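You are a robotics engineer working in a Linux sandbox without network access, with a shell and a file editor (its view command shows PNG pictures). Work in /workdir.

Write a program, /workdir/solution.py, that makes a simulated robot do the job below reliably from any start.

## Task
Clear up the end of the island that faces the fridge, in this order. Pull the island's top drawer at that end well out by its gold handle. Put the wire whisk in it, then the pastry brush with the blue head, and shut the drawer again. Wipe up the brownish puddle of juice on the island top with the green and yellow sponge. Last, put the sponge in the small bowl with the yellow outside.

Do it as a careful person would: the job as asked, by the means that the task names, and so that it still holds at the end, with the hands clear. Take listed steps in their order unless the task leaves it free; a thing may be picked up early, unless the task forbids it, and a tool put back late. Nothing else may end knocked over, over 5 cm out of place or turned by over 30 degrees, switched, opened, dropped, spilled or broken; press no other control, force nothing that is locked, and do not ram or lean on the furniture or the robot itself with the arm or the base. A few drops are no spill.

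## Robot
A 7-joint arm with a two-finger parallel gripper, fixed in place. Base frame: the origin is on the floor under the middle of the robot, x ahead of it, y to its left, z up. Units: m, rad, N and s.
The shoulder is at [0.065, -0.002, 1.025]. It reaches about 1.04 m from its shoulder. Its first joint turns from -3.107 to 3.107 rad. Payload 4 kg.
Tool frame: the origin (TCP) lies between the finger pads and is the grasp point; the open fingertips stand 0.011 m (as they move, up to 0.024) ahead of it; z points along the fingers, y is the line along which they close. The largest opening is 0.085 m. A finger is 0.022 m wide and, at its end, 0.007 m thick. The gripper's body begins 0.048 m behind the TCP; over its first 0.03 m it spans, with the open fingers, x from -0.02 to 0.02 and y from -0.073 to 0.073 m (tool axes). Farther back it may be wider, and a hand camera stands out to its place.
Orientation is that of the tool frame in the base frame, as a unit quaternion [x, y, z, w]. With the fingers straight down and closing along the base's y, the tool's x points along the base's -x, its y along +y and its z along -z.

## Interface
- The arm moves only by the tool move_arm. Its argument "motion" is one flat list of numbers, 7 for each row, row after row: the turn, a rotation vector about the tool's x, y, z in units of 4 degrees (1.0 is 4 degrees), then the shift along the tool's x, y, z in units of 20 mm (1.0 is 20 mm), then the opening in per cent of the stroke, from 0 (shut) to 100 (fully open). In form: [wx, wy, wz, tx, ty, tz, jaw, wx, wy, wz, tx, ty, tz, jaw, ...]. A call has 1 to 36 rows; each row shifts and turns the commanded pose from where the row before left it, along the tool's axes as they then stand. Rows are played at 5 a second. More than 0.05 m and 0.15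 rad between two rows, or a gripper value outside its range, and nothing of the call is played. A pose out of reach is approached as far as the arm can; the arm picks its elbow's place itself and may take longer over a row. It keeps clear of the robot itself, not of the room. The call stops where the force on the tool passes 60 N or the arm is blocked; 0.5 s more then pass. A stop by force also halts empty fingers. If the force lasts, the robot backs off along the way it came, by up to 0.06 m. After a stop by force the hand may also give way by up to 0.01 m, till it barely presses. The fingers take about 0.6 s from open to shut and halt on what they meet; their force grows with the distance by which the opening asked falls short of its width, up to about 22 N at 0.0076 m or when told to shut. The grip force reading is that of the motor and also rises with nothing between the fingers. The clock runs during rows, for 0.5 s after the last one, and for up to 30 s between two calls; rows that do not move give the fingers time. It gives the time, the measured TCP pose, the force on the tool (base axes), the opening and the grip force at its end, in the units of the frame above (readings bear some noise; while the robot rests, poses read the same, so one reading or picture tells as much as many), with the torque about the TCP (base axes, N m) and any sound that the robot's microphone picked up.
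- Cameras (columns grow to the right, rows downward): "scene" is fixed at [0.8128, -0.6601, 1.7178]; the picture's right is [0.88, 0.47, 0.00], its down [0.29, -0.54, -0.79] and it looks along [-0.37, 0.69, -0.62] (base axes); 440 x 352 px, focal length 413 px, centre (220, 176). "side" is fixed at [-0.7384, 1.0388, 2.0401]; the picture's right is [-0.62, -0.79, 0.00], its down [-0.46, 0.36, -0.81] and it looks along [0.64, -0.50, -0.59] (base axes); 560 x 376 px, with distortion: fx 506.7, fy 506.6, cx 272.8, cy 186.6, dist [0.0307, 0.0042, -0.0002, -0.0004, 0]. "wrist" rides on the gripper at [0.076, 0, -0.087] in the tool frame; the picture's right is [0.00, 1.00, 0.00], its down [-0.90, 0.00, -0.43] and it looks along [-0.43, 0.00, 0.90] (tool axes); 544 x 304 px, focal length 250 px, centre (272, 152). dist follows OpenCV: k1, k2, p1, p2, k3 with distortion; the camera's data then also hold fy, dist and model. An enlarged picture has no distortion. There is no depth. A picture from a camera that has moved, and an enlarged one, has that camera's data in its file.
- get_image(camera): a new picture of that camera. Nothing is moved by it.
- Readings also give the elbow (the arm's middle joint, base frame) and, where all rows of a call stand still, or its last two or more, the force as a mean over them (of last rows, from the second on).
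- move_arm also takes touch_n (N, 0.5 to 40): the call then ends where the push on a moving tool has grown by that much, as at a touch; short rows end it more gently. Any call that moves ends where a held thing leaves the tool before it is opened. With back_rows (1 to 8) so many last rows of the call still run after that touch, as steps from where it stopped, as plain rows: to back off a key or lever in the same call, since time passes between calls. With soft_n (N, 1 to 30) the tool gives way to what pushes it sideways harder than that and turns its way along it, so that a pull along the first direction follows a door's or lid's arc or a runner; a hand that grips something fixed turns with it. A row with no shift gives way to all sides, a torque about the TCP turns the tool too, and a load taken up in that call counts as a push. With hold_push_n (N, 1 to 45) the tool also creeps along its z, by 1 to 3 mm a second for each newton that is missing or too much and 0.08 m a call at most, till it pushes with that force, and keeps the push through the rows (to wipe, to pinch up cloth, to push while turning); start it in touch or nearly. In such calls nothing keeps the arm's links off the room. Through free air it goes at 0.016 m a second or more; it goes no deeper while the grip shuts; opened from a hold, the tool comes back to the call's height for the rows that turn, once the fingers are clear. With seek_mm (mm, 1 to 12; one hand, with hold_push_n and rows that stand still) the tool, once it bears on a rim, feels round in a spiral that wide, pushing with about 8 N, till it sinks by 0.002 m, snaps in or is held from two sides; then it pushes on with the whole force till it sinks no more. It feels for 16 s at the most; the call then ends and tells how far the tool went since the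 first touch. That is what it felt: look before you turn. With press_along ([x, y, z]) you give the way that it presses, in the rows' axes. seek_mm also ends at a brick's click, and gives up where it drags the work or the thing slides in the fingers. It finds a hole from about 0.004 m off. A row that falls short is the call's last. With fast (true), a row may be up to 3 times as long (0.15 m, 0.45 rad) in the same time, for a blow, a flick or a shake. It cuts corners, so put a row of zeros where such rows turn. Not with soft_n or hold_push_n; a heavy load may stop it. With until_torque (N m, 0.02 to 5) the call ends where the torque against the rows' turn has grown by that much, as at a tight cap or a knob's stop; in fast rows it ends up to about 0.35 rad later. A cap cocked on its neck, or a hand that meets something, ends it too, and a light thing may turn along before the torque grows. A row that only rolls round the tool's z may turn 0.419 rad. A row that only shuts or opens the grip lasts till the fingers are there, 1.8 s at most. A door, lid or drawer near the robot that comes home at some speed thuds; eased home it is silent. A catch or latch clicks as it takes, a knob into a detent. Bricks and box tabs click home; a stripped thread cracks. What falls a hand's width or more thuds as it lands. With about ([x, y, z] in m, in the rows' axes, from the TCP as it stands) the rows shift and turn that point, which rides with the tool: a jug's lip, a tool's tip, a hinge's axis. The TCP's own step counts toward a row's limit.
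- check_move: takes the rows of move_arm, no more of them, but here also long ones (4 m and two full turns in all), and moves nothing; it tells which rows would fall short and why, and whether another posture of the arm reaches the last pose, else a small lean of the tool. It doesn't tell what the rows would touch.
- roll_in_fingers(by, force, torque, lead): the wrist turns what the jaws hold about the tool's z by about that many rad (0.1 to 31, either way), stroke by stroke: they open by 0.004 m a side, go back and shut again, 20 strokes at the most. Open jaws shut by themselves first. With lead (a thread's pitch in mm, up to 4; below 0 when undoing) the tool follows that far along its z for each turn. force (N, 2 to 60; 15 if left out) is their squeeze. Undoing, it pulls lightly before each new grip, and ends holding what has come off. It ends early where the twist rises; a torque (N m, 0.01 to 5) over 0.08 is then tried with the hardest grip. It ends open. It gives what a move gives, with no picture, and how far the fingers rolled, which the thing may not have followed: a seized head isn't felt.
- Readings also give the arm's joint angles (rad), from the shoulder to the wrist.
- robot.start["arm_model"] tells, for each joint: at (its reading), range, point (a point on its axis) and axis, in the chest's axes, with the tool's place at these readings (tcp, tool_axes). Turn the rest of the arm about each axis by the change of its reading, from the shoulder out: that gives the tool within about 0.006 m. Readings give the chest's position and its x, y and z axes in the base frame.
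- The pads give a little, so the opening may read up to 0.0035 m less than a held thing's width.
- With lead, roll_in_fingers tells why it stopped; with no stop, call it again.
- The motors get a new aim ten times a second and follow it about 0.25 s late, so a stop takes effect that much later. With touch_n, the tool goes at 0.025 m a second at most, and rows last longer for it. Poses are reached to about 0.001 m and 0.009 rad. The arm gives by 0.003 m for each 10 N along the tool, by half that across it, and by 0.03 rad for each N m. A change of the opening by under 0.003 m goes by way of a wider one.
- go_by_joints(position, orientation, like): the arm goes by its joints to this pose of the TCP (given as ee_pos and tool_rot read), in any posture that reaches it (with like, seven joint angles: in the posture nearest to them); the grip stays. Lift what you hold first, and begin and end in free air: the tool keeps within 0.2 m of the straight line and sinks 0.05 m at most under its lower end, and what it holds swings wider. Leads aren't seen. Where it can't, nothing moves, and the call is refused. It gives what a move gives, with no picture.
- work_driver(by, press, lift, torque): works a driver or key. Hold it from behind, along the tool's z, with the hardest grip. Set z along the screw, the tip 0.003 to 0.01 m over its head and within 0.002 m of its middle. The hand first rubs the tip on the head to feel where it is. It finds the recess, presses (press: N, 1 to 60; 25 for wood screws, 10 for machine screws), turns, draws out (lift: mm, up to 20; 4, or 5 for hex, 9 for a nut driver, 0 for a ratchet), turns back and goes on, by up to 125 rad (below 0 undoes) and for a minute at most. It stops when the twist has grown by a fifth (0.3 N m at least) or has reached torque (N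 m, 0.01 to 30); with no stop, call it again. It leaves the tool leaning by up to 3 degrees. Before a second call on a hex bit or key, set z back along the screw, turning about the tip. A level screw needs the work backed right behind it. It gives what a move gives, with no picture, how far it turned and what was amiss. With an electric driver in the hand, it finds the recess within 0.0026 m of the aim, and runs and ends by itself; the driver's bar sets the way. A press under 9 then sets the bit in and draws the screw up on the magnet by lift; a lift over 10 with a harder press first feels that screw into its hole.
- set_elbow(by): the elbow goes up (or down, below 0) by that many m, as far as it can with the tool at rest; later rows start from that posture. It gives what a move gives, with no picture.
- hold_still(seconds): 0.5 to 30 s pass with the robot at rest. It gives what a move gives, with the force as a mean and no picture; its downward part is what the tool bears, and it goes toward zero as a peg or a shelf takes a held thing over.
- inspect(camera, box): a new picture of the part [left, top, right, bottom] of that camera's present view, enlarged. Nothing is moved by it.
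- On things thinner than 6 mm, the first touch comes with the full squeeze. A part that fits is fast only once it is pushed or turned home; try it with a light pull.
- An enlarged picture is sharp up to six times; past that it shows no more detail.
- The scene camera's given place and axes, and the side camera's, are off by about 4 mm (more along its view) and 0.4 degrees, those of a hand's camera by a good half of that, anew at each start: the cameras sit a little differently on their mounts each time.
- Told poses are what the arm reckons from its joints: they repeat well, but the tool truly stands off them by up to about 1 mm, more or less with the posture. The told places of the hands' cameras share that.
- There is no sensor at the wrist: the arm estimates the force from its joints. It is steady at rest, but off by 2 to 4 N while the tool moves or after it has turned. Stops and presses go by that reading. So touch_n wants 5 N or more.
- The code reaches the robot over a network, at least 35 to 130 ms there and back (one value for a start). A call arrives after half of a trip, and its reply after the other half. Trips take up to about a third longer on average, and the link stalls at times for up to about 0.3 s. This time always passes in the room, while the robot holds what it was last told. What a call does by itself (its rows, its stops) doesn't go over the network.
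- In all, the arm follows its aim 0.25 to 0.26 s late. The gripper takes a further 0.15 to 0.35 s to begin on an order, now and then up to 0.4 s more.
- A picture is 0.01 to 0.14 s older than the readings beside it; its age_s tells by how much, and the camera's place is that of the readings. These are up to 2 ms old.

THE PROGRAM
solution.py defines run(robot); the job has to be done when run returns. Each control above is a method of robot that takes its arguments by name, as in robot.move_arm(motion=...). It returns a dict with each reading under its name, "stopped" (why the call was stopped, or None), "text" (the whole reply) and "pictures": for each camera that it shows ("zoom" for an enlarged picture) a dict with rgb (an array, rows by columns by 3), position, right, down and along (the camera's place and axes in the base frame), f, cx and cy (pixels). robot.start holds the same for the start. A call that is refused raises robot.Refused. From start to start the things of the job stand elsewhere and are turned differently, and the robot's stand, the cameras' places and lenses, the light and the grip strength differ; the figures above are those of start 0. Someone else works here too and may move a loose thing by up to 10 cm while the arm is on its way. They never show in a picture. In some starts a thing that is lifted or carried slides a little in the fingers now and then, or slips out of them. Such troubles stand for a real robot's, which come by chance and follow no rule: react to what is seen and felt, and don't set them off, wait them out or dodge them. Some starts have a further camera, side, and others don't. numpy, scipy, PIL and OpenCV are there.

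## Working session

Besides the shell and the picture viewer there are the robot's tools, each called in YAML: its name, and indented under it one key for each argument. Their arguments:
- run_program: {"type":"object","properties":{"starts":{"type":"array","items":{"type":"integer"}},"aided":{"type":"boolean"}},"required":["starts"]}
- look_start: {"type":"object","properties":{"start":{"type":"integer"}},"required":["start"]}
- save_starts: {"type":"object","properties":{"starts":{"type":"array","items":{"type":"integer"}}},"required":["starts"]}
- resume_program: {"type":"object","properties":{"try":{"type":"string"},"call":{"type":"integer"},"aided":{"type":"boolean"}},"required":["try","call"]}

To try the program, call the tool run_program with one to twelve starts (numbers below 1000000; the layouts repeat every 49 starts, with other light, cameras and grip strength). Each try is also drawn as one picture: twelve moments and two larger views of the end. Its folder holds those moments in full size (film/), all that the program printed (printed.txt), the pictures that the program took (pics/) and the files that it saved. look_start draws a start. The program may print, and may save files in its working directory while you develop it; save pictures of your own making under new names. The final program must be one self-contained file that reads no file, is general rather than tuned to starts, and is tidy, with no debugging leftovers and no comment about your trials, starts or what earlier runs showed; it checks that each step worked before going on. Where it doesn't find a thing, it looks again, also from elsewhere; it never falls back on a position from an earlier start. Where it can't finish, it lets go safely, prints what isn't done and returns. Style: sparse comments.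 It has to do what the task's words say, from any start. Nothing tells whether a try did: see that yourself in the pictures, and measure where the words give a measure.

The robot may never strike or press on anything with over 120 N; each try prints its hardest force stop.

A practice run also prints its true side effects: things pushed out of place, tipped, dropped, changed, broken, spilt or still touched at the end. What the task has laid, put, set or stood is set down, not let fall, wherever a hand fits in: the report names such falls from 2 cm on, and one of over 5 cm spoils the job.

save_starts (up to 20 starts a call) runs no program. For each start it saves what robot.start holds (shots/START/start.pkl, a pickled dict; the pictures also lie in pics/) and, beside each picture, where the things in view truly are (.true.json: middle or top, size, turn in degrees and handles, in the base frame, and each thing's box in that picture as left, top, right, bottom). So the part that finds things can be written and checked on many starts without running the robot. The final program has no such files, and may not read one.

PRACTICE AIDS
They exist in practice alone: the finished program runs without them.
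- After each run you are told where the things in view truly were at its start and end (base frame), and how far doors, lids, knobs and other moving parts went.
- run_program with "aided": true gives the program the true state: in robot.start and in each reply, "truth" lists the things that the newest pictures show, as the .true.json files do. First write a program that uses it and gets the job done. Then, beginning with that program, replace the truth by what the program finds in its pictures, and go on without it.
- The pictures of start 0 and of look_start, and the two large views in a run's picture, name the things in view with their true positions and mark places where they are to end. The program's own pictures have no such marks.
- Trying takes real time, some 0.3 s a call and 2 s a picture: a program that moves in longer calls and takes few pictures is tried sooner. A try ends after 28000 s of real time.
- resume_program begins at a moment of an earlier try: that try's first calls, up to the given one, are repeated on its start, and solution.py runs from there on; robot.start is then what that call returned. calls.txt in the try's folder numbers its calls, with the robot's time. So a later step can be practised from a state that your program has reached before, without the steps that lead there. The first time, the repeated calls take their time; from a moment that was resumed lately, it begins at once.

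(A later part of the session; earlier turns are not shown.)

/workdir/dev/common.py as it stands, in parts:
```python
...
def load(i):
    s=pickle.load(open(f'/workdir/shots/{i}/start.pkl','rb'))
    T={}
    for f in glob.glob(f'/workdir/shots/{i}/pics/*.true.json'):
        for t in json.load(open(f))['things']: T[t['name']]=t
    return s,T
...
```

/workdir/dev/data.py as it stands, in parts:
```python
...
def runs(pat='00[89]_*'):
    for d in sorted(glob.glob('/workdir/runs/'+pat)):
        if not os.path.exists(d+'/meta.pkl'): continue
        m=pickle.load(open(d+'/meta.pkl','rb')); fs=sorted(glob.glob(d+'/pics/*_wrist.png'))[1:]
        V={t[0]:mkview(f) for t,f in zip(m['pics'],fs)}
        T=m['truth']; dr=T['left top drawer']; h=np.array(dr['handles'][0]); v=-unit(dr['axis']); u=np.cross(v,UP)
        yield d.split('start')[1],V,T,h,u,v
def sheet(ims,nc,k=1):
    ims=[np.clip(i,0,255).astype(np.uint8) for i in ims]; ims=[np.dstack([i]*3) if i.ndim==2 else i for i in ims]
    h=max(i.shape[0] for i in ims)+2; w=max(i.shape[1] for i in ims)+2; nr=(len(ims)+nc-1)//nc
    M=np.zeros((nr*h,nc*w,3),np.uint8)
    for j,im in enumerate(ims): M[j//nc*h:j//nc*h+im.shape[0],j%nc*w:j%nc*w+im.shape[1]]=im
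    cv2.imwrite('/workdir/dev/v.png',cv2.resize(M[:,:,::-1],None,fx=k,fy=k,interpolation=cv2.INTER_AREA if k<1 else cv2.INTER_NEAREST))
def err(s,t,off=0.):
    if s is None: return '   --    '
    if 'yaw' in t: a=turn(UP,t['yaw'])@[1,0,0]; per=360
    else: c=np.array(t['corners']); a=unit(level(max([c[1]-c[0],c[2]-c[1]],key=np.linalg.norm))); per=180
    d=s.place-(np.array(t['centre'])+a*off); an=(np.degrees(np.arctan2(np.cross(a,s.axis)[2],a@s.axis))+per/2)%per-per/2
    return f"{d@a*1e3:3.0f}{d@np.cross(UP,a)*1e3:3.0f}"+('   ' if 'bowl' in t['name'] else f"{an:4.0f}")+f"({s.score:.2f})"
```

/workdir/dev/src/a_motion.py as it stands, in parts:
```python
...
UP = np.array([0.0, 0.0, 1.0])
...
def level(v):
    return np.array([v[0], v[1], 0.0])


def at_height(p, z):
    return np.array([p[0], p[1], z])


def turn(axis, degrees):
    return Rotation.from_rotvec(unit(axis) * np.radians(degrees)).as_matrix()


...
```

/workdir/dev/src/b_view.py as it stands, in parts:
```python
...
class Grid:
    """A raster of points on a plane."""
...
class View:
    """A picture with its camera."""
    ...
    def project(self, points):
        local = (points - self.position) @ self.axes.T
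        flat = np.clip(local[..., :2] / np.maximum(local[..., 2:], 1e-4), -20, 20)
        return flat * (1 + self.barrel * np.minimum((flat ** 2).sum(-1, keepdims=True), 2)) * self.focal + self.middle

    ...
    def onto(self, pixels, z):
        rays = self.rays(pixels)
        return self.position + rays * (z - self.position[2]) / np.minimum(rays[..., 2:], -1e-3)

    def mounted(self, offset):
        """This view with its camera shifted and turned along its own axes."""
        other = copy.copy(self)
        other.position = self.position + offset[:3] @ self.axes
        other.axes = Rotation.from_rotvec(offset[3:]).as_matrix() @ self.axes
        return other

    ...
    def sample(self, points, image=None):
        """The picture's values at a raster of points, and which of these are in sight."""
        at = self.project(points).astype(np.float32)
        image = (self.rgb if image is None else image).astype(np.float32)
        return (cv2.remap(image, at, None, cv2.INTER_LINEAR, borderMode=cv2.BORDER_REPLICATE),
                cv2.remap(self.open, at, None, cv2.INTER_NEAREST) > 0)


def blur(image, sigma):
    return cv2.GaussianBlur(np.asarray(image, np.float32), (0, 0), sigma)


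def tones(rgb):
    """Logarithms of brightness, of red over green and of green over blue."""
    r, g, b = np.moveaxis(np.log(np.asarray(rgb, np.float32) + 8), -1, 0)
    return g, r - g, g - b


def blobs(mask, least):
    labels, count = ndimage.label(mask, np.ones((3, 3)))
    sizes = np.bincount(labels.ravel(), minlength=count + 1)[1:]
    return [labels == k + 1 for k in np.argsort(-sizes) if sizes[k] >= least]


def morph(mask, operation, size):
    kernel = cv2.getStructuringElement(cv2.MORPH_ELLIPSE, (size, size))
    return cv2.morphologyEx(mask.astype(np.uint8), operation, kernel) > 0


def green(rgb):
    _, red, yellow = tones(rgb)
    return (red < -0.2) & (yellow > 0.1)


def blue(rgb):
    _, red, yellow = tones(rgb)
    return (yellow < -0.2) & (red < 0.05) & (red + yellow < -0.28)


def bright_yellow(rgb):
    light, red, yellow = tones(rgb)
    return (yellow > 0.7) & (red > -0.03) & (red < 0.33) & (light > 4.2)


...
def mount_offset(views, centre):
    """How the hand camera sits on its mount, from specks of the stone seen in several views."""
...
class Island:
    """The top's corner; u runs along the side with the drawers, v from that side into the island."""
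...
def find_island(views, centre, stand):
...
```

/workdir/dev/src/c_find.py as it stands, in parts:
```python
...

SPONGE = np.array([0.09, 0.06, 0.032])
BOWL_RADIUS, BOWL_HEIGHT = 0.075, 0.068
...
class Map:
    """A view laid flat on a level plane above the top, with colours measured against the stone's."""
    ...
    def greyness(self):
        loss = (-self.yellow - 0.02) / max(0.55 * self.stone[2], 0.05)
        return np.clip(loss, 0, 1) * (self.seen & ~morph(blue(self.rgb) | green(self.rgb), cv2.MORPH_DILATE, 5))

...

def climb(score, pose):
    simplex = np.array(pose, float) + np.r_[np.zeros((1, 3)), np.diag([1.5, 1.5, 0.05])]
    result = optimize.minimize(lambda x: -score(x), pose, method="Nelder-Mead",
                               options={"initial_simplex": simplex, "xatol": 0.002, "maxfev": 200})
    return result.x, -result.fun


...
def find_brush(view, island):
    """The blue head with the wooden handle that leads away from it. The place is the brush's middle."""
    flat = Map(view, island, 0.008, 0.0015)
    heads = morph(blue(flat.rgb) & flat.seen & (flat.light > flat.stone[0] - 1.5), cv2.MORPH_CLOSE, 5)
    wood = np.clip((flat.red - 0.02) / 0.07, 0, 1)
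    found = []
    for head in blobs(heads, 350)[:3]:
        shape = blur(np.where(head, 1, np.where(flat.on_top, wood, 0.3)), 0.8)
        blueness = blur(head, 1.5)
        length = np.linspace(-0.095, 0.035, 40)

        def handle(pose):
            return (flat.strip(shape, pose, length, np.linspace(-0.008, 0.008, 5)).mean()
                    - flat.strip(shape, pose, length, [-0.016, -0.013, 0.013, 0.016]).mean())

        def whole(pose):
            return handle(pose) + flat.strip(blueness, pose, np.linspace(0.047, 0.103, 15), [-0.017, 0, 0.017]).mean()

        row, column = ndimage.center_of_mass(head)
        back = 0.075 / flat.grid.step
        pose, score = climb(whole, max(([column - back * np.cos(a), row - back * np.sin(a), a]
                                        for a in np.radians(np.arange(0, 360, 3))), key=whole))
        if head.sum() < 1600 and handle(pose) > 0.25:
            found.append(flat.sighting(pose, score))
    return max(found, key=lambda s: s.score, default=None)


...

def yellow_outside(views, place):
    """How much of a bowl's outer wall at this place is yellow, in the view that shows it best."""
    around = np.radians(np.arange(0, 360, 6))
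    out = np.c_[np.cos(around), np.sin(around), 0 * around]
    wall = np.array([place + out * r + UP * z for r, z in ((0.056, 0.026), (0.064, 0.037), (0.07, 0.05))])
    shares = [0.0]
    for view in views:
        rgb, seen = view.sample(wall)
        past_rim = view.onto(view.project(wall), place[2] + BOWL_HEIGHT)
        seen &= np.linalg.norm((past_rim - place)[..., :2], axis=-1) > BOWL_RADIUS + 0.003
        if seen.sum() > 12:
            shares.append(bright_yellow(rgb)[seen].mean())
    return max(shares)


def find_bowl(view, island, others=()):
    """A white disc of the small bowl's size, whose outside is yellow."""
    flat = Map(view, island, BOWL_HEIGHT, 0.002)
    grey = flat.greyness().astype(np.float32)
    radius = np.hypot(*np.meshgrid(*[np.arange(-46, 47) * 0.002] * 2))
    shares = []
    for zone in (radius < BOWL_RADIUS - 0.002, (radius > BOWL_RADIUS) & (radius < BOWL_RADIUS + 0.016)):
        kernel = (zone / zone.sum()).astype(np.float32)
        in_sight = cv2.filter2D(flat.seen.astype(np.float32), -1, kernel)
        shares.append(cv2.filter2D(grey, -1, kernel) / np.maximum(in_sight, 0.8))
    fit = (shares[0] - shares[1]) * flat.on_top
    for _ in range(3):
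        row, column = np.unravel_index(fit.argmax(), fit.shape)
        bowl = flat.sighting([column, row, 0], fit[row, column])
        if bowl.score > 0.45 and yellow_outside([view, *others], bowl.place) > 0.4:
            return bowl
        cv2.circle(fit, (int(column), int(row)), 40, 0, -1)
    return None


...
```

```bash
cd /workdir && cat dev/common.py dev/data.py dev/t7.py dev/mos.py; ls dev; cat dev/e3.py 2>/dev/null || cat dev/src/e3.py
```

```text
import pickle,json,glob,numpy as np
def load(i):
    s=pickle.load(open(f'/workdir/shots/{i}/start.pkl','rb'))
    T={}
    for f in glob.glob(f'/workdir/shots/{i}/pics/*.true.json'):
        for t in json.load(open(f))['things']: T[t['name']]=t
    return s,T
import cv2
np.set_printoptions(precision=3,suppress=True,linewidth=250)
def ray(p,px):
    px=np.atleast_2d(np.array(px,float))
    x=(px[:,0]-p['cx'])/p['f']; y=(px[:,1]-p['cy'])/p.get('fy',p['f'])
    if p.get('dist') is not None:
        q=cv2.undistortPoints(np.c_[x,y][:,None],np.eye(3),np.array(p['dist'],float))[:,0]; x,y=q.T
    return np.array(p['along'])+x[:,None]*np.array(p['right'])+y[:,None]*np.array(p['down'])
def hit(p,px,axis,val):
    d=ray(p,px); o=np.array(p['position']); return o+d*((val-o[axis])/d[:,axis])[:,None]
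def loadpic(path):
    p=json.load(open(path[:-4]+'.json')); p={k:(np.array(v) if isinstance(v,list) else v) for k,v in p.items()}
    p['rgb']=np.ascontiguousarray(cv2.imread(path)[:,:,::-1]); return p
def proj(p,X):
    X=np.atleast_2d(X)-p['position']; z=X@p['along']; x=X@p['right']/z; y=X@p['down']/z
    if p.get('dist') is not None:
        k1,k2,p1,p2,k3=p['dist']; r=x*x+y*y; g=1+k1*r+k2*r*r; x,y=x*g+2*p1*x*y+p2*(r+2*x*x),y*g+p1*(r+2*y*y)+2*p2*x*y
    return np.c_[x*p['f']+p['cx'],y*p.get('fy',p['f'])+p['cy']]
def tri(obs):
    A=np.zeros((3,3)); b=np.zeros(3)
    for p,px in obs:
        d=ray(p,px)[0]; d/=np.linalg.norm(d); M=np.eye(3)-np.outer(d,d); A+=M; b+=M@p['position']
    X=np.linalg.solve(A,b); return X,[float(np.round(np.linalg.norm(proj(p,X)[0]-px),1)) for p,px in obs]
from common import *
import glob,os,time
exec(''.join(open(f).read() for f in sorted(glob.glob('/workdir/dev/src/[a-y]_*.py'))))
def mkview(path,width=0.085):
    p=loadpic(path); v=View(p)
    Rc=np.c_[-p['down'],p['right'],p['along']]; R=Rc@turn([0,1,0],CAMERA_TILT)
    return v.hide_fingers(p['position']-R@CAMERA_AT,R,width)
def runs(pat='00[89]_*'):
    for d in sorted(glob.glob('/workdir/runs/'+pat)):
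        if not os.path.exists(d+'/meta.pkl'): continue
        m=pickle.load(open(d+'/meta.pkl','rb')); fs=sorted(glob.glob(d+'/pics/*_wrist.png'))[1:]
        V={t[0]:mkview(f) for t,f in zip(m['pics'],fs)}
        T=m['truth']; dr=T['left top drawer']; h=np.array(dr['handles'][0]); v=-unit(dr['axis']); u=np.cross(v,UP)
        yield d.split('start')[1],V,T,h,u,v
def sheet(ims,nc,k=1):
    ims=[np.clip(i,0,255).astype(np.uint8) for i in ims]; ims=[np.dstack([i]*3) if i.ndim==2 else i for i in ims]
    h=max(i.shape[0] for i in ims)+2; w=max(i.shape[1] for i in ims)+2; nr=(len(ims)+nc-1)//nc
    M=np.zeros((nr*h,nc*w,3),np.uint8)
    for j,im in enumerate(ims): M[j//nc*h:j//nc*h+im.shape[0],j%nc*w:j%nc*w+im.shape[1]]=im
    cv2.imwrite('/workdir/dev/v.png',cv2.resize(M[:,:,::-1],None,fx=k,fy=k,interpolation=cv2.INTER_AREA if k<1 else cv2.INTER_NEAREST))
def err(s,t,off=0.):
    if s is None: return '   --    '
    if 'yaw' in t: a=turn(UP,t['yaw'])@[1,0,0]; per=360
    else: c=np.array(t['corners']); a=unit(level(max([c[1]-c[0],c[2]-c[1]],key=np.linalg.norm))); per=180
    d=s.place-(np.array(t['centre'])+a*off); an=(np.degrees(np.arctan2(np.cross(a,s.axis)[2],a@s.axis))+per/2)%per-per/2
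    return f"{d@a*1e3:3.0f}{d@np.cross(UP,a)*1e3:3.0f}"+('   ' if 'bowl' in t['name'] else f"{an:4.0f}")+f"({s.score:.2f})"
from data import *
for n,V,T,h,u,v in runs():
    t=time.time(); c=at_height((np.array(T['sponge']['centre'])+T['pastry brush']['centre'])/2,.91)
    m=mount_offset([V[k] for k in ('s1','s2','s3')],c); V={k:x.mounted(m) for k,x in V.items()}; vs=[V['s1'],V['s2'],V['s3']]
    I=find_island(vs,c,np.array([.06,0,0])); s0=load(int(n))[0]; fixed=[View(s0['pictures']['scene'])]
    b=[find_bar(V[k],I) for k in ('h0','h1')]; hh,e=cross_rays([V[k].position for k in ('h0','h1')],b)
    print(n,np.round([(I.corner-h)@u,(I.corner-h)@v],4),round(float(np.degrees(np.arcsin(I.u@v))),2),'bar',np.round((hh-h)@np.c_[u,v,UP]*1e3,1),
      'W',*[err(find_whisk(V[k],I),T['whisk'],-.075) for k in ('s1','whisk')],'B',*[err(find_brush(V[k],I),T['pastry brush']) for k in ('s2','pastry brush')],
      'S',err(find_sponge(V['sponge'],I),T['sponge']),'O',*[err(find_bowl(V[k],I,fixed),T['cereal bowl']) for k in ('s1','cereal bowl')],[None if (p:=find_puddle(V[k],I)) is None else len(p) for k in ('s1','s2')],round(time.time()-t))
import sys,cv2,numpy as np
nc=int(sys.argv[1]); k=float(sys.argv[2]); ims=[]
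for f in sys.argv[3:]:
    im=cv2.imread(f); im=cv2.resize(im,None,fx=k,fy=k,interpolation=cv2.INTER_CUBIC if k>1 else cv2.INTER_AREA)
    cv2.putText(im,f.replace('runs/','').replace('pics/','').replace('../','')[:-4][-28:],(3,12),0,0.42,(0,0,255),1); ims.append(im)
h=max(i.shape[0] for i in ims); w=max(i.shape[1] for i in ims); nr=(len(ims)+nc-1)//nc
M=np.zeros((nr*h,nc*w,3),np.uint8)
for k,im in enumerate(ims): M[k//nc*h:k//nc*h+im.shape[0],k%nc*w:k%nc*w+im.shape[1]]=im
cv2.imwrite('/workdir/dev/v.png',M)
common.py
data.py
e1.py
e2.py
e3.py
e4.py
e5.py
kin0.py
lib0.py
m_scene.png
m_side.png
m_wrist.png
mont.py
mos.py
src
t2.py
t3.py
t4.py
t5.py
t6.py
t7.py
tab.py
v.png
def run(robot):
    robot=Spy(robot); a=Arm(robot); T=robot.truth; d=T['left top drawer']
    h=np.array(d['handles'][0]); v=-unit(d['axis']); u=np.cross(v,UP); B=np.c_[u,v,UP]; O=level(h)
    W=lambda x,y,z: O+u*x+v*y+UP*z
    rough=[Box([-2,-2,0],[2,2,0.99])]
    boxes=[Box([-.43,.005,0],[3,.9,.99],O,B),Box([-.43,.62,0],[3,.9,1.15],O,B)]
    def look(tag,target,dist,boxes):
        ways,costs=[],[]; out=unit(level(target-a.chain.shoulder))
        for tilt,az in [(0,0),(12,0),(24,0),(36,0),(12,90),(12,-90),(12,180),(24,180),(24,90)]:
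            al=turn(UP,az)@out*np.sin(np.radians(tilt))-UP*np.cos(np.radians(tilt))
            for yaw in range(-120,121,30):
                ways.append([camera_pose(target,al,dist,turn(UP,yaw)@out)]); costs.append(tilt/30+abs(yaw)/200)
        i=a.begin(ways,costs,boxes,4); robot.tag=tag; log(tag,i//9,i%9,a.p-ways[i][0][0])
        return robot.get_image(camera='wrist')
    c=at_height((np.array(T['sponge']['centre'])+T['pastry brush']['centre'])/2,.91); out=unit(level(c-a.chain.shoulder)); left=np.cross(UP,out)
    look('s1',c+out*.2,.42,rough); look('s2',c,.42,rough); look('s3',c-out*.08-left*.15,.42,rough)
    for n in ('whisk','pastry brush','sponge','cereal bowl'): look(n,at_height(T[n]['centre'],.92),.28,boxes)
    for k,(uu,tilt) in enumerate([(0,50),(0,25)]):
        al=v*np.cos(np.radians(tilt))-UP*np.sin(np.radians(tilt))
        ways=[[camera_pose(W(uu,0,.8),al,.3,turn(al,r)@UP)] for r in range(-90,91,30)]
        i=a.begin(ways,[0]*len(ways),boxes); robot.tag='h%d'%k; log(robot.tag,i); robot.get_image(camera='wrist')
    robot.save()
```

```bash
cd /workdir && cat dev/e4.py; echo ------; cat dev/e5.py; echo -----; cat dev/e2.py; ls runs/009_start0 runs/009_start0/pics; cat dev/tab.py
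```

```text
def run(robot):
    robot=Spy(robot); a=Arm(robot); T=robot.truth; d=T['left top drawer']
    h=np.array(d['handles'][0]); v=-unit(d['axis']); u=np.cross(v,UP); B=np.c_[u,v,UP]; O=level(h)
    W=lambda x,y,z: O+u*x+v*y+UP*z
    L=lambda: (a.p-O)@B
    boxes=[Box([-.43,.005,0],[3,.9,.96],O,B),Box([-.43,.62,0],[3,.9,1.15],O,B)]
    z=v*np.cos(.5)-UP*np.sin(.5); ways=[]
    for sd in (1,-1):
        R=frame(z,sd*u); ways.append([(h-z*.1,R),(h,R),(h-v*.2,R)])
    a.grip(.04); R=ways[a.begin(ways,[0,0],boxes)][0][1]
    a.move(h-z*.003,R); a.grip(0); a.move(a.p-v*.25,step=.02); a.grip(.04); a.move(a.p-z*.08)
    robot.get_image(camera='scene'); now=T['left top drawer']['now']; print('now',now)
    boxes.append(Box([-.41,-.27,.7],[.41,0.1,.88],O,B))
    a.grip(0); ways=[[(W(-.15,-.1,1.0),frame(-UP,sd*u)),(W(-.15,-.1,.8),frame(-UP,sd*u))] for sd in (1,-1)]
    R=ways[a.begin(ways,[0,0],boxes)][0][1]
    def zoom():
        for c in ('side','scene'):
            p=robot.start['pictures'][c]; X=a.p+UP*.09-p['position']; x=X@p['right']/(X@p['along'])*p['f']+p['cx']; y=X@p['down']/(X@p['along'])*p['f']+p['cy']
            H,Wd=p['rgb'].shape[:2]; x=int(np.clip(x,56,Wd-56)); y=int(np.clip(y,45,H-45))
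            robot.inspect(camera=c,box=[x-56,y-45,x+56,y+45])
    def probe(name,p0,dp):
        a.follow([(at_height(a.p,.97),R),(at_height(p0,.97),R),(p0,R)]); a.move(p0+dp,R,step=.002,touch_n=6); print(name,L(),a.force,bool(a.stopped)); a.move(p0,R)
    probe('top',W(-.1,.06,.945),-UP*.03)
    probe('front top',W(-.15,-now+.037,.915),-UP*.04)
    probe('inner wall top',W(-.15,-now+.047+.019,.89),-UP*.07)
    probe('floor',W(-.15,-.1,.78),-UP*.03)
    probe('edge',W(-.15,-.02,.928),v*.04)
    probe('side wall top',W(-.37,-.1,.89),-UP*.06)
    a.follow([(at_height(a.p,1.0),R),(W(-.15,-.1,1.0),R)]); a.grip(.022); zoom(); a.grip(.085); zoom()
    robot.get_image(camera='wrist'); a.move(W(-.15,-.2,1.1)); robot.get_image(camera='wrist'); a.move(W(-.15,0.0,1.1)); robot.get_image(camera='wrist')
    print('now',T['left top drawer']['now'])
    c=np.array(T['sponge']['corners']); e=unit(level(max([c[1]-c[0],c[2]-c[1]],key=np.linalg.norm))); g=at_height(T['sponge']['centre'],.91+.011+.019)
    ways=[[(g+UP*.2,frame(-UP,sd*e)@turn([0,1,0],25)),(g,frame(-UP,sd*e)@turn([0,1,0],25))] for sd in (1,-1)]
    R=ways[a.begin(ways,[0,0],boxes)][0][1]
    print('sponge at call',robot.n)
    a.move(g+UP*.04,R); a.move(g,R,step=.01); a.grip(0); print('w',a.width); a.move(g+UP*.05); robot.get_image(camera='wrist'); zoom()
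    robot.save()
------
def run(robot):
    robot=Spy(robot); a=Arm(robot); R=a.rot.copy(); e=unit(level(R[:,0]))
    def zoom():
        for c in ('scene',):
            p=robot.get_image(camera=c)['pictures'][c]; X=a.p-p['position']; x=X@p['right']/(X@p['along'])*p['f']+p['cx']; y=X@p['down']/(X@p['along'])*p['f']+p['cy']
            H,Wd=p['rgb'].shape[:2]; x=int(np.clip(x,40,Wd-40)); y=int(np.clip(y,32,H-32))
            robot.inspect(camera=c,box=[x-40,y-32,x+40,y+32])
    g=np.array([.307,.492,.942])
    a.move(g+UP*.04,R); a.move(g,R,step=.01); a.grip(0.032); a.move(g+UP*.04,R); robot.get_image(camera='wrist')
    P=np.array([0.485,0.561,.942])
    a.move(P-e*.05+UP*.04,R)
    for dz in (.004,0,-.003,-.006,-.009):
        a.move(P-e*.05+UP*dz,R,step=.01); print(dz,a.p,a.force)
    zoom(); a.move(P-e*.05-UP*.004,R)
    a.move(P+e*.05-UP*.004,R,step=.01); print(a.p,a.force); zoom()
    a.move(P+e*.05+UP*.04,R); a.move(P-e*.09+UP*.09,R); robot.get_image(camera='wrist'); zoom()
-----
def run(robot):
    a=Arm(robot); T=truth(robot.start); d=T['left top drawer']; k=Kin(robot.start); rng=np.random.default_rng(0)
    h=np.array(d['handles'][0]); v=-unit(d['axis']); u=np.cross(v,Z); B=np.c_[u,v,Z]; O=np.r_[h[:2],0]
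    W=lambda x,y,z: O+u*x+v*y+Z*z
    boxes=[([-.43,.005,.87],[3,.9,.91]),([-.43,.03,0],[3,.9,.91]),([-.43,.08,0],[3,.9,.99]),([-.43,.62,0],[3,.9,1.15])]
    cl=lambda q: clear(k,q,O,B,boxes)
    def plan(cands):
        best=None
        for cost,seq in cands:
            q=np.clip(a.q+rng.normal(size=(40,7))*[.8,.5,.8,.3,1,.8,2],k.lo,k.hi); mg=9; c=9; err=0
            for i,(p,R) in enumerate(seq):
                q,e=k.solve(q,p,R,40 if i==0 else 6)
                if i==0: q0=q
                mg=np.minimum(mg,k.margin(q)); c=np.minimum(c,cl(q)); err=np.maximum(err,e)
            sc=cost+1000*(err>.002)+100*np.maximum(0,.02-c)+5*np.maximum(0,.4-mg)+0.1*np.linalg.norm(q0-a.q,axis=1)
            j=sc.argmin()
            if best is None or sc[j]<best[0]: best=(sc[j],q0[j],seq,mg[j],c[j])
        log('plan',best[0],best[1],best[3:]); return best[1:3]
    cands=[]
    for t in (30,):
        for b in (-20,0,20):
            for sd in (1,-1):
                z=v*np.cos(np.radians(t))-Z*np.sin(np.radians(t)); R=frame(z,sd*u)@turn([0,1,0],np.radians(b))
                cands.append((abs(b)/40,[(h-R[:,2]*.1,R),(h,R),(h-v*.1,R),(h-v*.2,R)]))
    q,seq=plan(cands); goj(a,k,route(k,a.q,q,cl,rng)); R=seq[0][1]
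    a.go(h-R[:,2]*.05,R,jaw=45)
    a.go(h-R[:,2]*.003,R,touch_n=10)
    a.go(jaw=0,still=3)
    for i in range(6):
        o=a.go(a.cp-v*.05,step=.01,touch_n=25)
        if o['stopped'] or a.w<.003 or any('reach' in x for x in o): print(o['stopped']); break
    for c in ('side','scene'):
        p=robot.start['pictures'][c]; X=np.array([.16,.21,.74])-p['position']; x=X@p['right']/(X@p['along'])*p['f']+p['cx']; y=X@p['down']/(X@p['along'])*p['f']+p['cy']
        H,Wd=p['rgb'].shape[:2]; x=int(np.clip(x,60,Wd-60)); y=int(np.clip(y,45,H-45))
        robot.inspect(camera=c,box=[x-60,y-45,x+60,y+45])
runs/009_start0:
calls.txt
film
film.png
log.txt
meta.pkl
pics
printed.txt
solution.py

runs/009_start0/pics:
000_scene.json
000_scene.png
000_side.json
000_side.png
000_wrist.json
000_wrist.png
004_wrist.json
004_wrist.png
010_wrist.json
010_wrist.png
013_wrist.json
013_wrist.png
021_wrist.json
021_wrist.png
028_wrist.json
028_wrist.png
030_wrist.json
030_wrist.png
035_wrist.json
035_wrist.png
039_wrist.json
039_wrist.png
042_wrist.json
042_wrist.png
from common import *
np.set_printoptions(precision=3,suppress=True,linewidth=250)
for i in range(60):
    s,T=load(i)
    d=T.get('left top drawer')
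    if d is None: print(i,'no drawer',list(T), list(s['pictures'])); continue
    h=np.array(d['handles'][0]); c=np.array(d['centre']); a=(h-c)[:2]; a/=np.linalg.norm(a)
    v=-a; u=np.array([v[1],-v[0]])
    def L(p): p=np.array(p)[:2]-h[:2]; return np.array([p@u,p@v])
    ang=np.degrees(np.arctan2(u[1],u[0]))
    o=f"{i:2d} h{h} ang{ang:6.1f} base{L([0.06,0])} ee{np.array(s['ee_pos'])}"
    for n in ['whisk','pastry brush','sponge','cereal bowl']:
        if n in T: o+=f" {n[:2]}{L(T[n]['centre'])}"+(f"{(T[n]['yaw']-ang+180)%360-180:5.0f}" if n[0] in 'wp' else '')
    print(o,len(s['pictures']),set(T)-{'whisk','pastry brush','sponge','cereal bowl','left top drawer'} or '')
```

View /workdir/start0/pics/000_side.png

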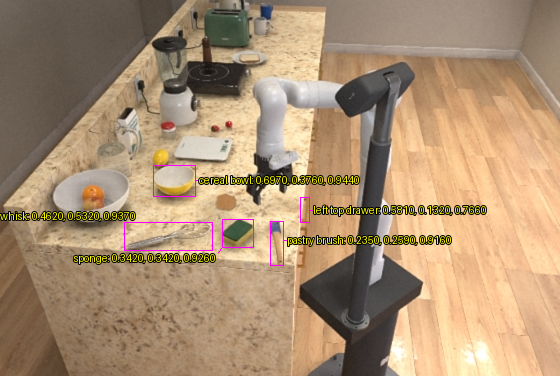

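View /workdir/start0/pics/000_scene.png

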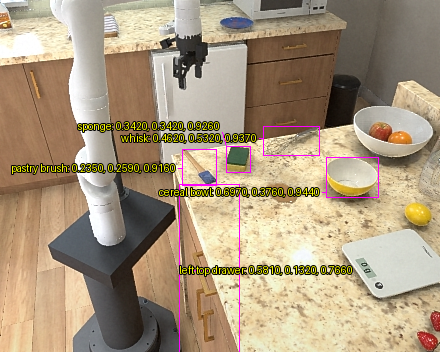

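```bash
cd /workdir && ls runs/010_start9/pics runs/011_start9/pics | grep png; python3 dev/mos.py 2 1 $(ls runs/010_start9/pics/*_wrist.png | tail -n 4) $(ls runs/011_start9/pics/*_wrist.png | tail -n 2); cat runs/010_start9/printed.txt
```

```text
000_scene.png
000_side.png
000_wrist.png
016_scene.png
048_zoom.png
049_zoom.png
051_zoom.png
052_zoom.png
053_wrist.png
055_wrist.png
058_wrist.png
067_wrist.png
068_zoom.png
069_zoom.png
069_wrist.png
077_scene.png
078_zoom.png
081_scene.png
082_zoom.png
085_wrist.png
086_scene.png
087_zoom.png
now 0.2495
top [-0.1002  0.0601  0.9338] [0.4 1.1 2. ] True
front top [-0.1494 -0.2119  0.8889] [-0.4 -0.9  1.4] True
inner wall top [-0.1494 -0.1824  0.8536] [-0.4  3.   1.3] True
floor [-0.1509 -0.1003  0.766 ] [1.1 0.7 0.2] True
edge [-0.1497  0.006   0.9284] [ 0.5 -1.5 -0.8] True
side wall top [-0.3705 -0.1002  0.8592] [-0.8 -1.3  0.1] True
now 0.2504
sponge at call 48
w 0.016
```

View /workdir/dev/v.png

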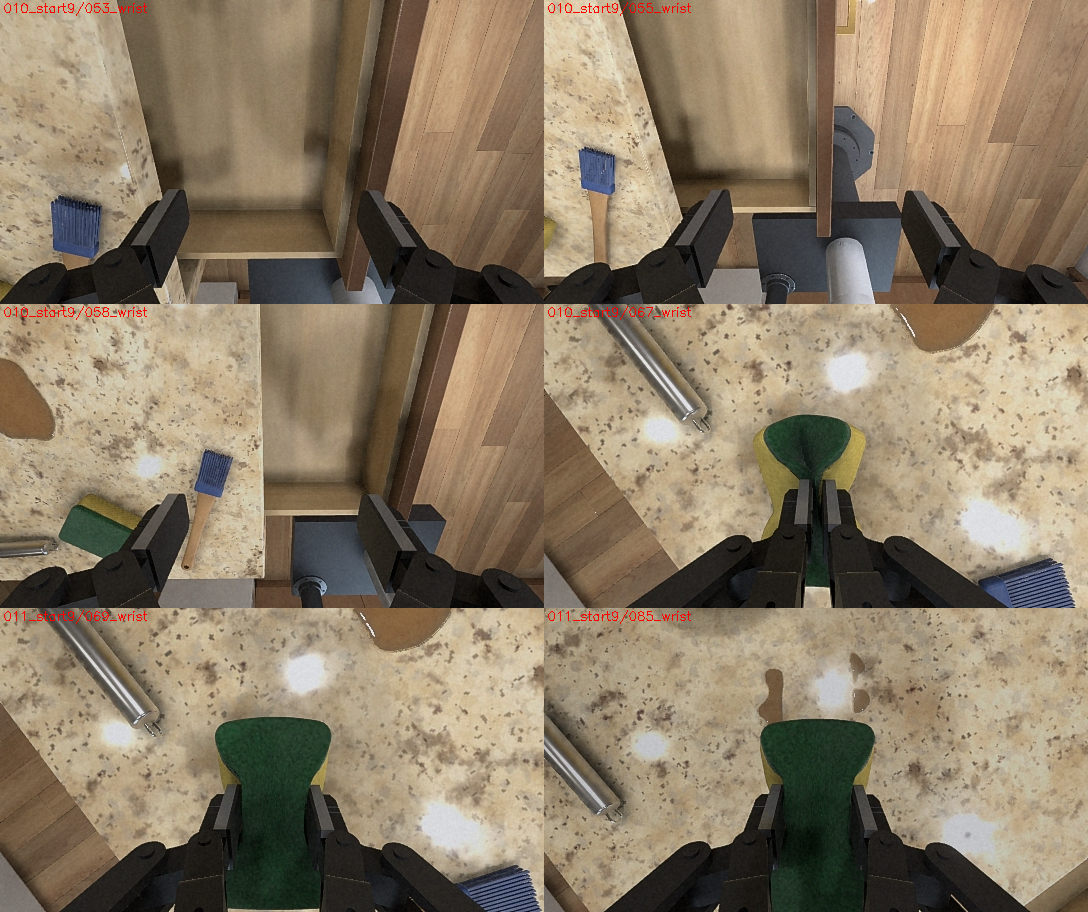

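```bash
cd /workdir/dev && cat > t8.py <<'EOF'
from data import *
import pickle
D=[]
for n,V,T,h,u,v in runs():
    c=at_height((np.array(T['sponge']['centre'])+T['pastry brush']['centre'])/2,.91)
    m=mount_offset([V[k] for k in ('s1','s2','s3')],c); vs=[V[k].mounted(m) for k in ('s1','s2','s3')]
    I=find_island(vs,c,np.array([.06,0,0])); D.append((m,I.corner,I.u))
pickle.dump(D,open('cal.pkl','wb'))
EOF
python3 t8.py
cat >> data.py <<'EOF'
def cal():
    for (n,V,T,h,u,v),(m,c,uu) in zip(runs(),pickle.load(open('/workdir/dev/cal.pkl','rb'))):
        yield n,{k:x.mounted(m) for k,x in V.items()},T,Island(c,uu)
EOF
cat > t9.py <<'EOF'
from data import *
ims=[]
for n,V,T,I in cal():
    b=at_height(T['cereal bowl']['centre'],.91); s0=load(int(n))[0]; fixed=[View(s0['pictures']['scene'])]
    print(n,[round(yellow_outside([x],b),2) for x in [V['s1'],V['s2'],V['s3'],V['whisk'],V['cereal bowl']]+fixed],[None if (s:=find_bowl(V[k],I,[fixed[0]]+list(V.values()))) is None else round(float(s.score),2) for k in ('s1','cereal bowl')])
    if n in('5','16','31','42','41','38'):
        for k in ('s1','cereal bowl'):
            f=Map(V[k],I,BOWL_HEIGHT,.002); g=f.greyness(); c=((b-f.grid.centre)@I.axes)[:2]/.002+f.grid.half; x,y=c.astype(int)
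            ims+= [f.rgb[y-60:y+60,x-60:x+60],255*g[y-60:y+60,x-60:x+60]]
sheet(ims,8,1)
EOF
python3 t9.py
```

```text
34 [np.float64(0.4), 0.0, 0.0, np.float64(0.98), 0.0, np.float64(0.32)] [0.48, 0.79]
42 [np.float64(0.91), 0.0, 0.0, np.float64(0.62), 0.0, np.float64(0.37)] [0.88, 0.85]
5 [0.0, 0.0, 0.0, np.float64(1.0), 0.0, 0.0] [0.81, 0.8]
0 [np.float64(0.78), 0.0, 0.0, np.float64(0.37), 0.0, np.float64(0.76)] [0.77, 0.77]
11 [np.float64(1.0), np.float64(1.0), 0.0, np.float64(1.0), 0.0, np.float64(0.51)] [0.8, 0.77]
16 [0.0, 0.0, np.float64(1.0), np.float64(1.0), 0.0, np.float64(0.08)] [0.85, 0.83]
2 [0.0, 0.0, 0.0, np.float64(0.81), 0.0, np.float64(0.6)] [0.83, 0.78]
22 [np.float64(0.89), np.float64(1.0), 0.0, np.float64(0.98), 0.0, np.float64(0.47)] [0.92, 0.84]
31 [0.0, 0.0, 0.0, 0.0, 0.0, np.float64(0.36)] [None, 0.81]
38 [0.0, 0.0, 0.0, np.float64(0.47), 0.0, np.float64(0.52)] [None, 0.84]
41 [np.float64(0.25), np.float64(0.87), 0.0, np.float64(0.42), 0.0, np.float64(0.38)] [0.76, 0.85]
45 [0.0, 0.0, 0.0, np.float64(1.0), 0.0, np.float64(0.48)] [0.94, 0.92]
7 [0.0, 0.0, 0.0, 0.0, 0.0, np.float64(0.65)] [0.79, 0.77]
```

View /workdir/dev/v.png

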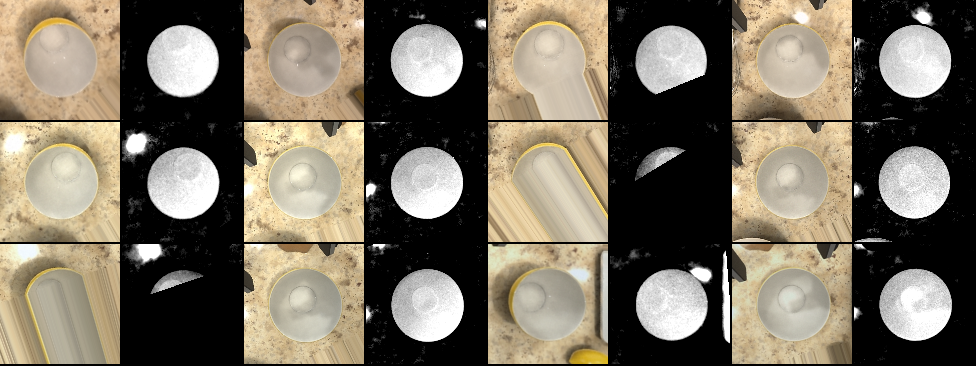

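```bash
cd /workdir/dev && cat > t10.py <<'EOF'
from data import *
ims=[];o=[]
for i in range(60):
    s,T=load(i); v=View(s['pictures']['scene'])
    if 'cereal bowl' not in T: o.append('na'); continue
    b=at_height(T['cereal bowl']['centre'],.91); o.append(f"{i}:{yellow_outside([v],b):.2f}")
    x,y=v.project(b+UP*.04).astype(int); im=cv2.getRectSubPix(v.rgb,(64,48),(int(x),int(y)))
    ims.append(np.vstack([im,np.dstack([bright_yellow(im)*255]*3)]))
print(*o); sheet(ims,12,1.5)
EOF
python3 t10.py
```

```text
0:0.76 1:0.46 2:0.60 3:0.52 4:0.67 5:0.00 6:0.00 7:0.65 8:0.40 9:0.71 10:0.18 11:0.51 12:0.36 13:0.42 14:0.68 15:0.66 16:0.08 17:0.67 18:0.30 19:0.71 20:0.40 21:0.54 22:0.47 23:0.54 24:0.64 25:0.56 26:0.51 27:0.00 28:0.02 29:0.47 30:0.45 31:0.36 32:0.28 33:0.47 34:0.32 35:0.28 36:0.78 37:0.31 38:0.52 39:0.26 40:0.58 41:0.38 42:0.37 43:0.62 44:0.07 45:0.48 46:0.69 47:0.71 48:0.91 49:0.69 50:0.48 51:0.54 52:0.37 53:0.41 54:0.35 55:0.74 56:0.51 57:0.25 58:0.51 59:0.35
```

View /workdir/dev/v.png

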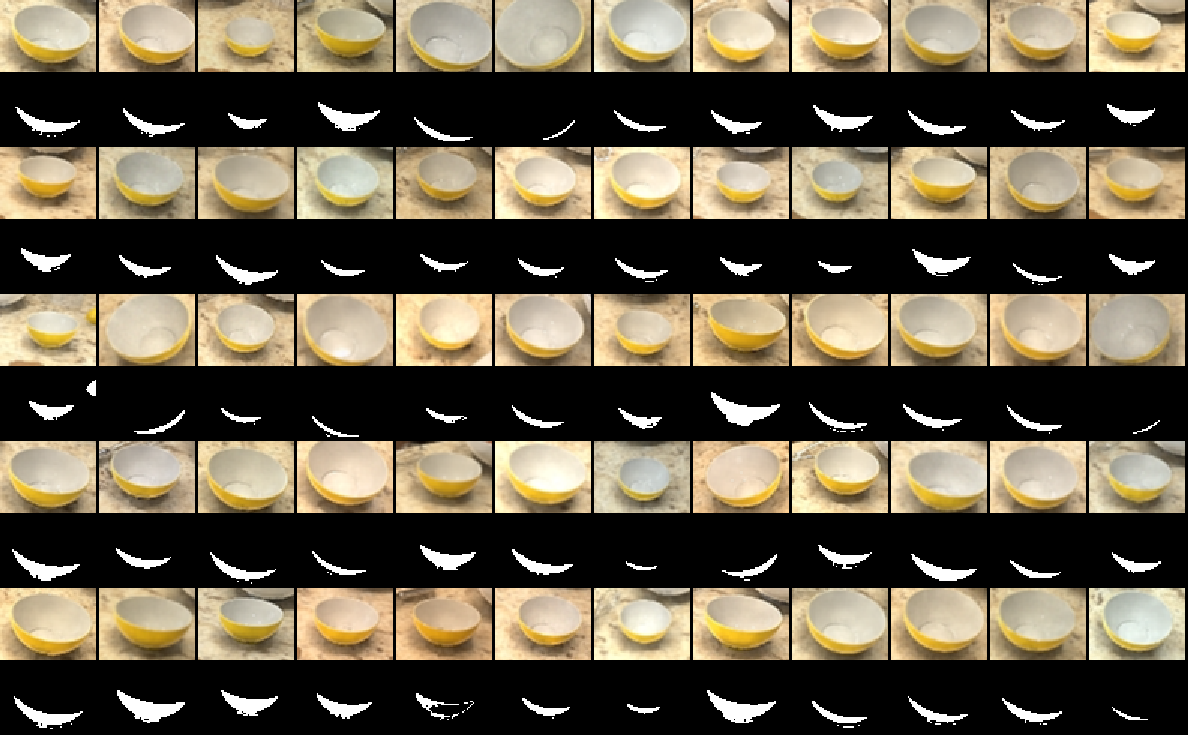

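```bash
cd /workdir/dev && python3 - <<'EOF'
s=open('src/c_find.py').read()
a=s.index('def yellow_outside'); b=s.index('def find_bowl')
s=s[:a]+'''def yellow_outside(views, place):
    """The share of yellow round a bowl's rim at this place, in the view that shows most of it."""
    grid = Grid(place + UP * BOWL_HEIGHT, BOWL_RADIUS + 0.02, 0.002)
    ring = np.abs(np.hypot(grid.x, grid.y) - BOWL_RADIUS) < 0.016
    return max((bright_yellow(rgb) & seen)[ring].mean() for rgb, seen in (view.sample(grid.points) for view in views))


'''+s[b:]
s=s.replace("bowl.place) > 0.4:","bowl.place) > 0.008:")
open('src/c_find.py','w').write(s)
s=open('src/b_view.py').read()
s=s.replace("(red < 0.33)","(red < 0.37)")
open('src/b_view.py','w').write(s)
EOF
python3 t10.py | sed 's/0\.//g'
cat > t11.py <<'EOF'
from data import *
ims=[]
for n,V,T,I in cal():
    t=T['pastry brush']; print(n,*[err(find_brush(V[k],I),t) for k in ('s1','s2','s3','pastry brush','sponge')])
    if n in ('42','7','5','0','2','34'):
        f=Map(V['pastry brush'],I,.008,.001,np.array(t['centre']),.125); a=turn(UP,t['yaw'])@[1,0,0]
        im=f.rgb.copy(); P=lambda k:tuple((((a*k)@I.axes)[:2]/.001+f.grid.half).astype(int).tolist()); cv2.line(im,P(-.103),P(.103),(255,0,0),1)
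        ims+=[im,np.dstack([np.clip((f.red-.02)/.07,0,1)*255,f.on_top*80,blue(f.rgb)*255])]
sheet(ims,4,1)
EOF
python3 t11.py
```

```text
0:11 1:11 2:02 3:19 4:06 5:02 6:08 7:05 8:16 9:07 10:12 11:16 12:25 13:12 14:07 15:07 16:16 17:08 18:11 19:08 20:07 21:19 22:08 23:12 24:08 25:04 26:07 27:01 28:10 29:08 30:00 31:28 32:10 33:09 34:09 35:02 36:05 37:15 38:02 39:07 40:18 41:12 42:01 43:06 44:22 45:01 46:04 47:06 48:08 49:14 50:22 51:15 52:15 53:13 54:07 55:13 56:10 57:12 58:07 59:04
34    --      -5  1   4(1.24) -10  2   3(1.17)  -6  1   2(1.30)  -4 -4  -2(1.21)
42    --      -5  2   2(1.30)    --        --        --    
5   0  3   2(1.11)  -4  3   3(1.31)  -3  1   3(1.34)  -5  2   3(1.28)  -5  5   3(1.07)
0    --      -1  1   2(1.23)  -1  1   3(1.20)  -0 -2   2(1.25)  -3 -1   2(1.03)
11 -10  3   3(1.22)  -4  2   3(1.28)    --      -8  2   3(1.18)  -5  2   2(1.37)
16    --        --      -1  3   1(1.42)  -5  1   2(1.31)    --    
2    --      -0  1   4(0.78)  -0  3   4(0.86)  -0  0   4(1.13)    --    
22    --      -3  3   2(1.35)  -4  3   2(1.22)  -4  3   2(1.34)  -3 -1   0(1.16)
31  -3  4   2(1.37)  -5  3   3(1.29)  -3 -1   1(1.49)  -7  1   2(1.34)  -3 -0   1(1.44)
38  -2 -2  -2(1.39)  -2  0   2(1.39)  -2 -2  -0(1.48)  -3  0   1(1.38)  -4 -1  -0(1.35)
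41    --      -2 -0   3(1.28)    --      -2  1   3(1.03)    --    
45  -3  2   1(1.46)  -3  0   2(1.33)  -2 -2  -1(1.29)  -4 -2  -1(1.39)  -2  1   0(1.43)
7    --       2  1   1(1.11)  -1 -3  -3(0.89)    --      -0  3   2(1.00)
```

View /workdir/dev/v.png

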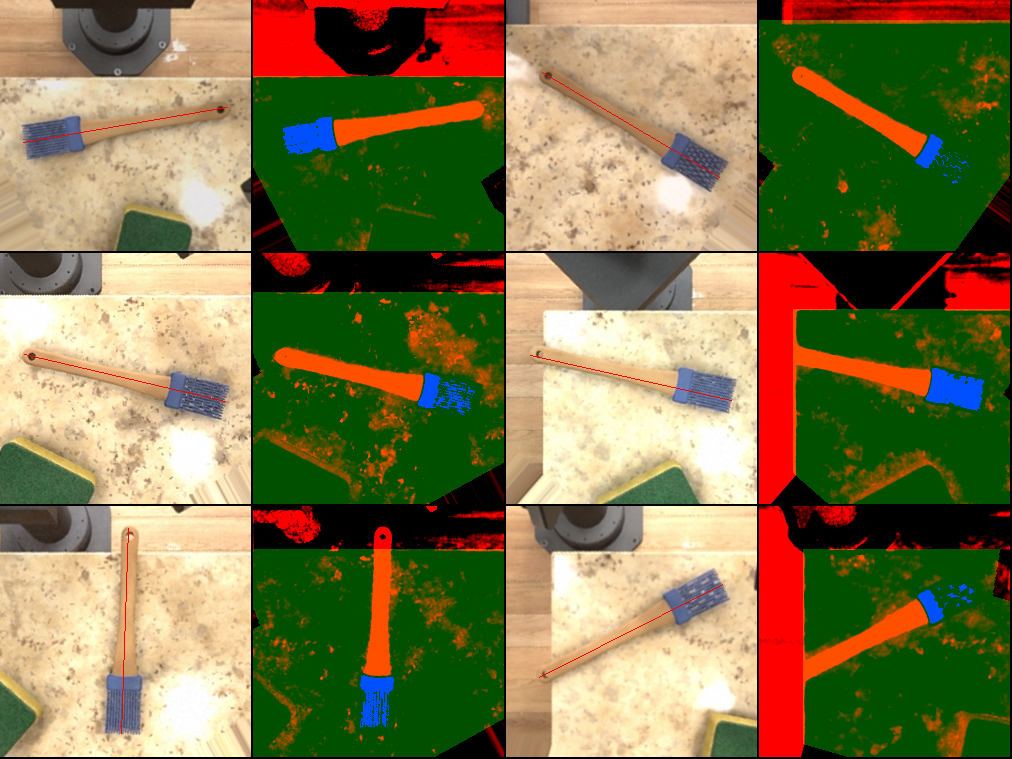

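```bash
cd /workdir/dev && python3 - <<'EOF'
s=open('src/c_find.py').read()
s=s.replace("""    heads = morph(blue(flat.rgb) & flat.seen & (flat.light > flat.stone[0] - 1.5), cv2.MORPH_CLOSE, 5)
""","""    bluish = (blur(tones(flat.rgb)[2], 1) < -0.06) & (np.abs(flat.light - flat.stone[0] + 0.8) < 0.7)
    heads = morph((bluish | blue(flat.rgb)) & flat.seen & (flat.light > flat.stone[0] - 1.5), cv2.MORPH_CLOSE, 5)
""")
s=s.replace("if head.sum() < 1600 and handle(pose) > 0.25:","if head.sum() < 1600 and blue(flat.rgb)[head].mean() > 0.1 and handle(pose) > 0.25:")
s=s.replace('''def climb(''','''def guess_work_place(view, shoulder):
    """Where the colours of sponge, brush and bowl gather within reach, at a worktop's usual height."""
    spots = []
    for colour, least, most in ((green, 0.0015, 0.012), (blue, 0.0002, 0.004), (bright_yellow, 0.0003, 0.015)):
        for blob in blobs(morph(colour(blur(view.rgb, 0.7)), cv2.MORPH_CLOSE, 3), 6)[:40]:
            pixel = np.array(ndimage.center_of_mass(blob)[::-1])
            place, right, below = view.onto(pixel + [[0, 0], [1, 0], [0, 1]], USUAL_TOP + 0.02)
            area = blob.sum() * np.linalg.norm(np.cross(right - place, below - place))
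            if least < area < most and 0.22 < np.linalg.norm(level(place - shoulder)) < 1.1:
                spots.append((colour, place))
    groups = []
    for colour, place in spots:
        nearest_last = sorted(spots, key=lambda spot: -np.linalg.norm(spot[1] - place))
        if colour is green:
            groups.append({c: p for c, p in nearest_last if np.linalg.norm(p - place) < 0.55})
    group = max(groups, key=len, default={})
    if len(group) < 2:
        return None
    return at_height((group[green] + group.get(blue, group[green])) / 2, USUAL_TOP)


def climb(''')
s=s.replace("SPONGE = np.array","USUAL_TOP = 0.9\nSPONGE = np.array")
open('src/c_find.py','w').write(s)
EOF
python3 t11.py
cat > t12.py <<'EOF'
from data import *
o=[]
for i in range(60):
    s,T=load(i); c=np.mean([T[k]['centre'] for k in ('sponge','pastry brush') if k in T],0); r=f'{i}:'
    for cam in ('scene','side'):
        if cam in s['pictures']:
            g=guess_work_place(View(s['pictures'][cam]),np.array([.06,0,1])); r+=' --' if g is None else ' %d'%(100*np.linalg.norm(level(g-c)))
    o.append(r)
print(*o,sep=' | ')
EOF
python3 t12.py
```

```text
34    --      -2 -2  -1(1.38)  -4  1   2(1.37)  -3 -0  -0(1.45)  -3 -2   1(1.32)
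42  -5 -0  -1(0.83)  -2  1   0(1.46)    --      -3 -0   0(1.46)    --    
5   0  2  -0(1.26)  -3  1   1(1.46)  -2 -1   1(1.50)  -3  0   1(1.43)  -2  2  -0(1.24)
0    --      -2 -0   1(1.28)  -2 -0   1(1.27)   0 -5  -1(1.34)  -3 -2  -0(1.18)
11  -4  1   2(1.37)  -3  2   2(1.38)    --      -3 -1  -1(1.28)  -3  1   0(1.53)
16    --        --      -1  2  -1(1.57)  -2 -0  -0(1.49)    --    
2  -2  1   5(0.95)  -1  1   3(1.05)  -3  3   4(0.92)  -2 -1   3(1.26)  13  0   0(0.87)
22    --      -2  1  -0(1.48)  -2  3   1(1.36)  -2  2   1(1.45)  -3 -1   0(1.21)
31  -3  2  -0(1.55)  -3 -0   0(1.46)  -3 -1   0(1.64)  -4 -0   0(1.46)  -3 -1   0(1.60)
38  -1 -1  -0(1.53)  -2 -1  -0(1.51)  -2 -2   0(1.62)  -2 -0  -0(1.49)  -4 -1   0(1.40)
41    --      -1 -2   1(1.41)    --      -0 -1   1(1.35)    --    
45  -2  1  -0(1.60)  -3 -1   0(1.50)  -1 -1   1(1.42)  -2 -0   0(1.52)  -2  1  -0(1.54)
7    --      -0  1   1(1.37)  -0  1   2(1.13)   0 -0   1(1.34)  -0  2  -1(1.29)
0: 2 3 | 1: 4 3 | 2: 3 3 | 3: 1 4 | 4: 3 2 | 5: 4 3 | 6: 2 3 | 7: 3 3 | 8: 1 2 | 9: 2 3 | 10: 5 3 | 11: 5 4 | 12: -- 3 | 13: 3 3 | 14: 3 4 | 15: 2 3 | 16: 4 4 | 17: 2 3 | 18: 4 3 | 19: 3 3 | 20: 5 4 | 21: 5 4 | 22: 4 3 | 23: 5 3 | 24: 3 5 | 25: 3 3 | 26: 3 8 | 27: 3 3 | 28: 11 2 | 29: 3 3 | 30: 4 7 | 31: -- 3 | 32: 12 4 | 33: 5 3 | 34: 3 3 | 35: 3 3 | 36: 3 2 | 37: 3 4 | 38: 3 3 | 39: 1 -- | 40: 2 3 | 41: 3 4 | 42: 3 2 | 43: 3 2 | 44: 3 3 | 45: 4 4 | 46: 3 3 | 47: 4 4 | 48: 2 9 | 49: -- 3 | 50: 5 4 | 51: -- 3 | 52: -- 3 | 53: 4 2 | 54: 3 2 | 55: 2 3 | 56: 3 3 | 57: 2 5 | 58: 3 2 | 59: 3 5
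```

```bash
cd /workdir/dev && cat > t13.py <<'EOF'
from data import *
ims=[]
for i in (12,31,49,51,52,28):
    s,T=load(i); v=View(s['pictures']['scene']); r=blur(v.rgb,.7)
    ims+=[v.rgb,np.dstack([bright_yellow(r),green(r),blue(r)])*255]
sheet(ims,4,.7)
EOF
python3 t13.py
```

```text
(no output)
```

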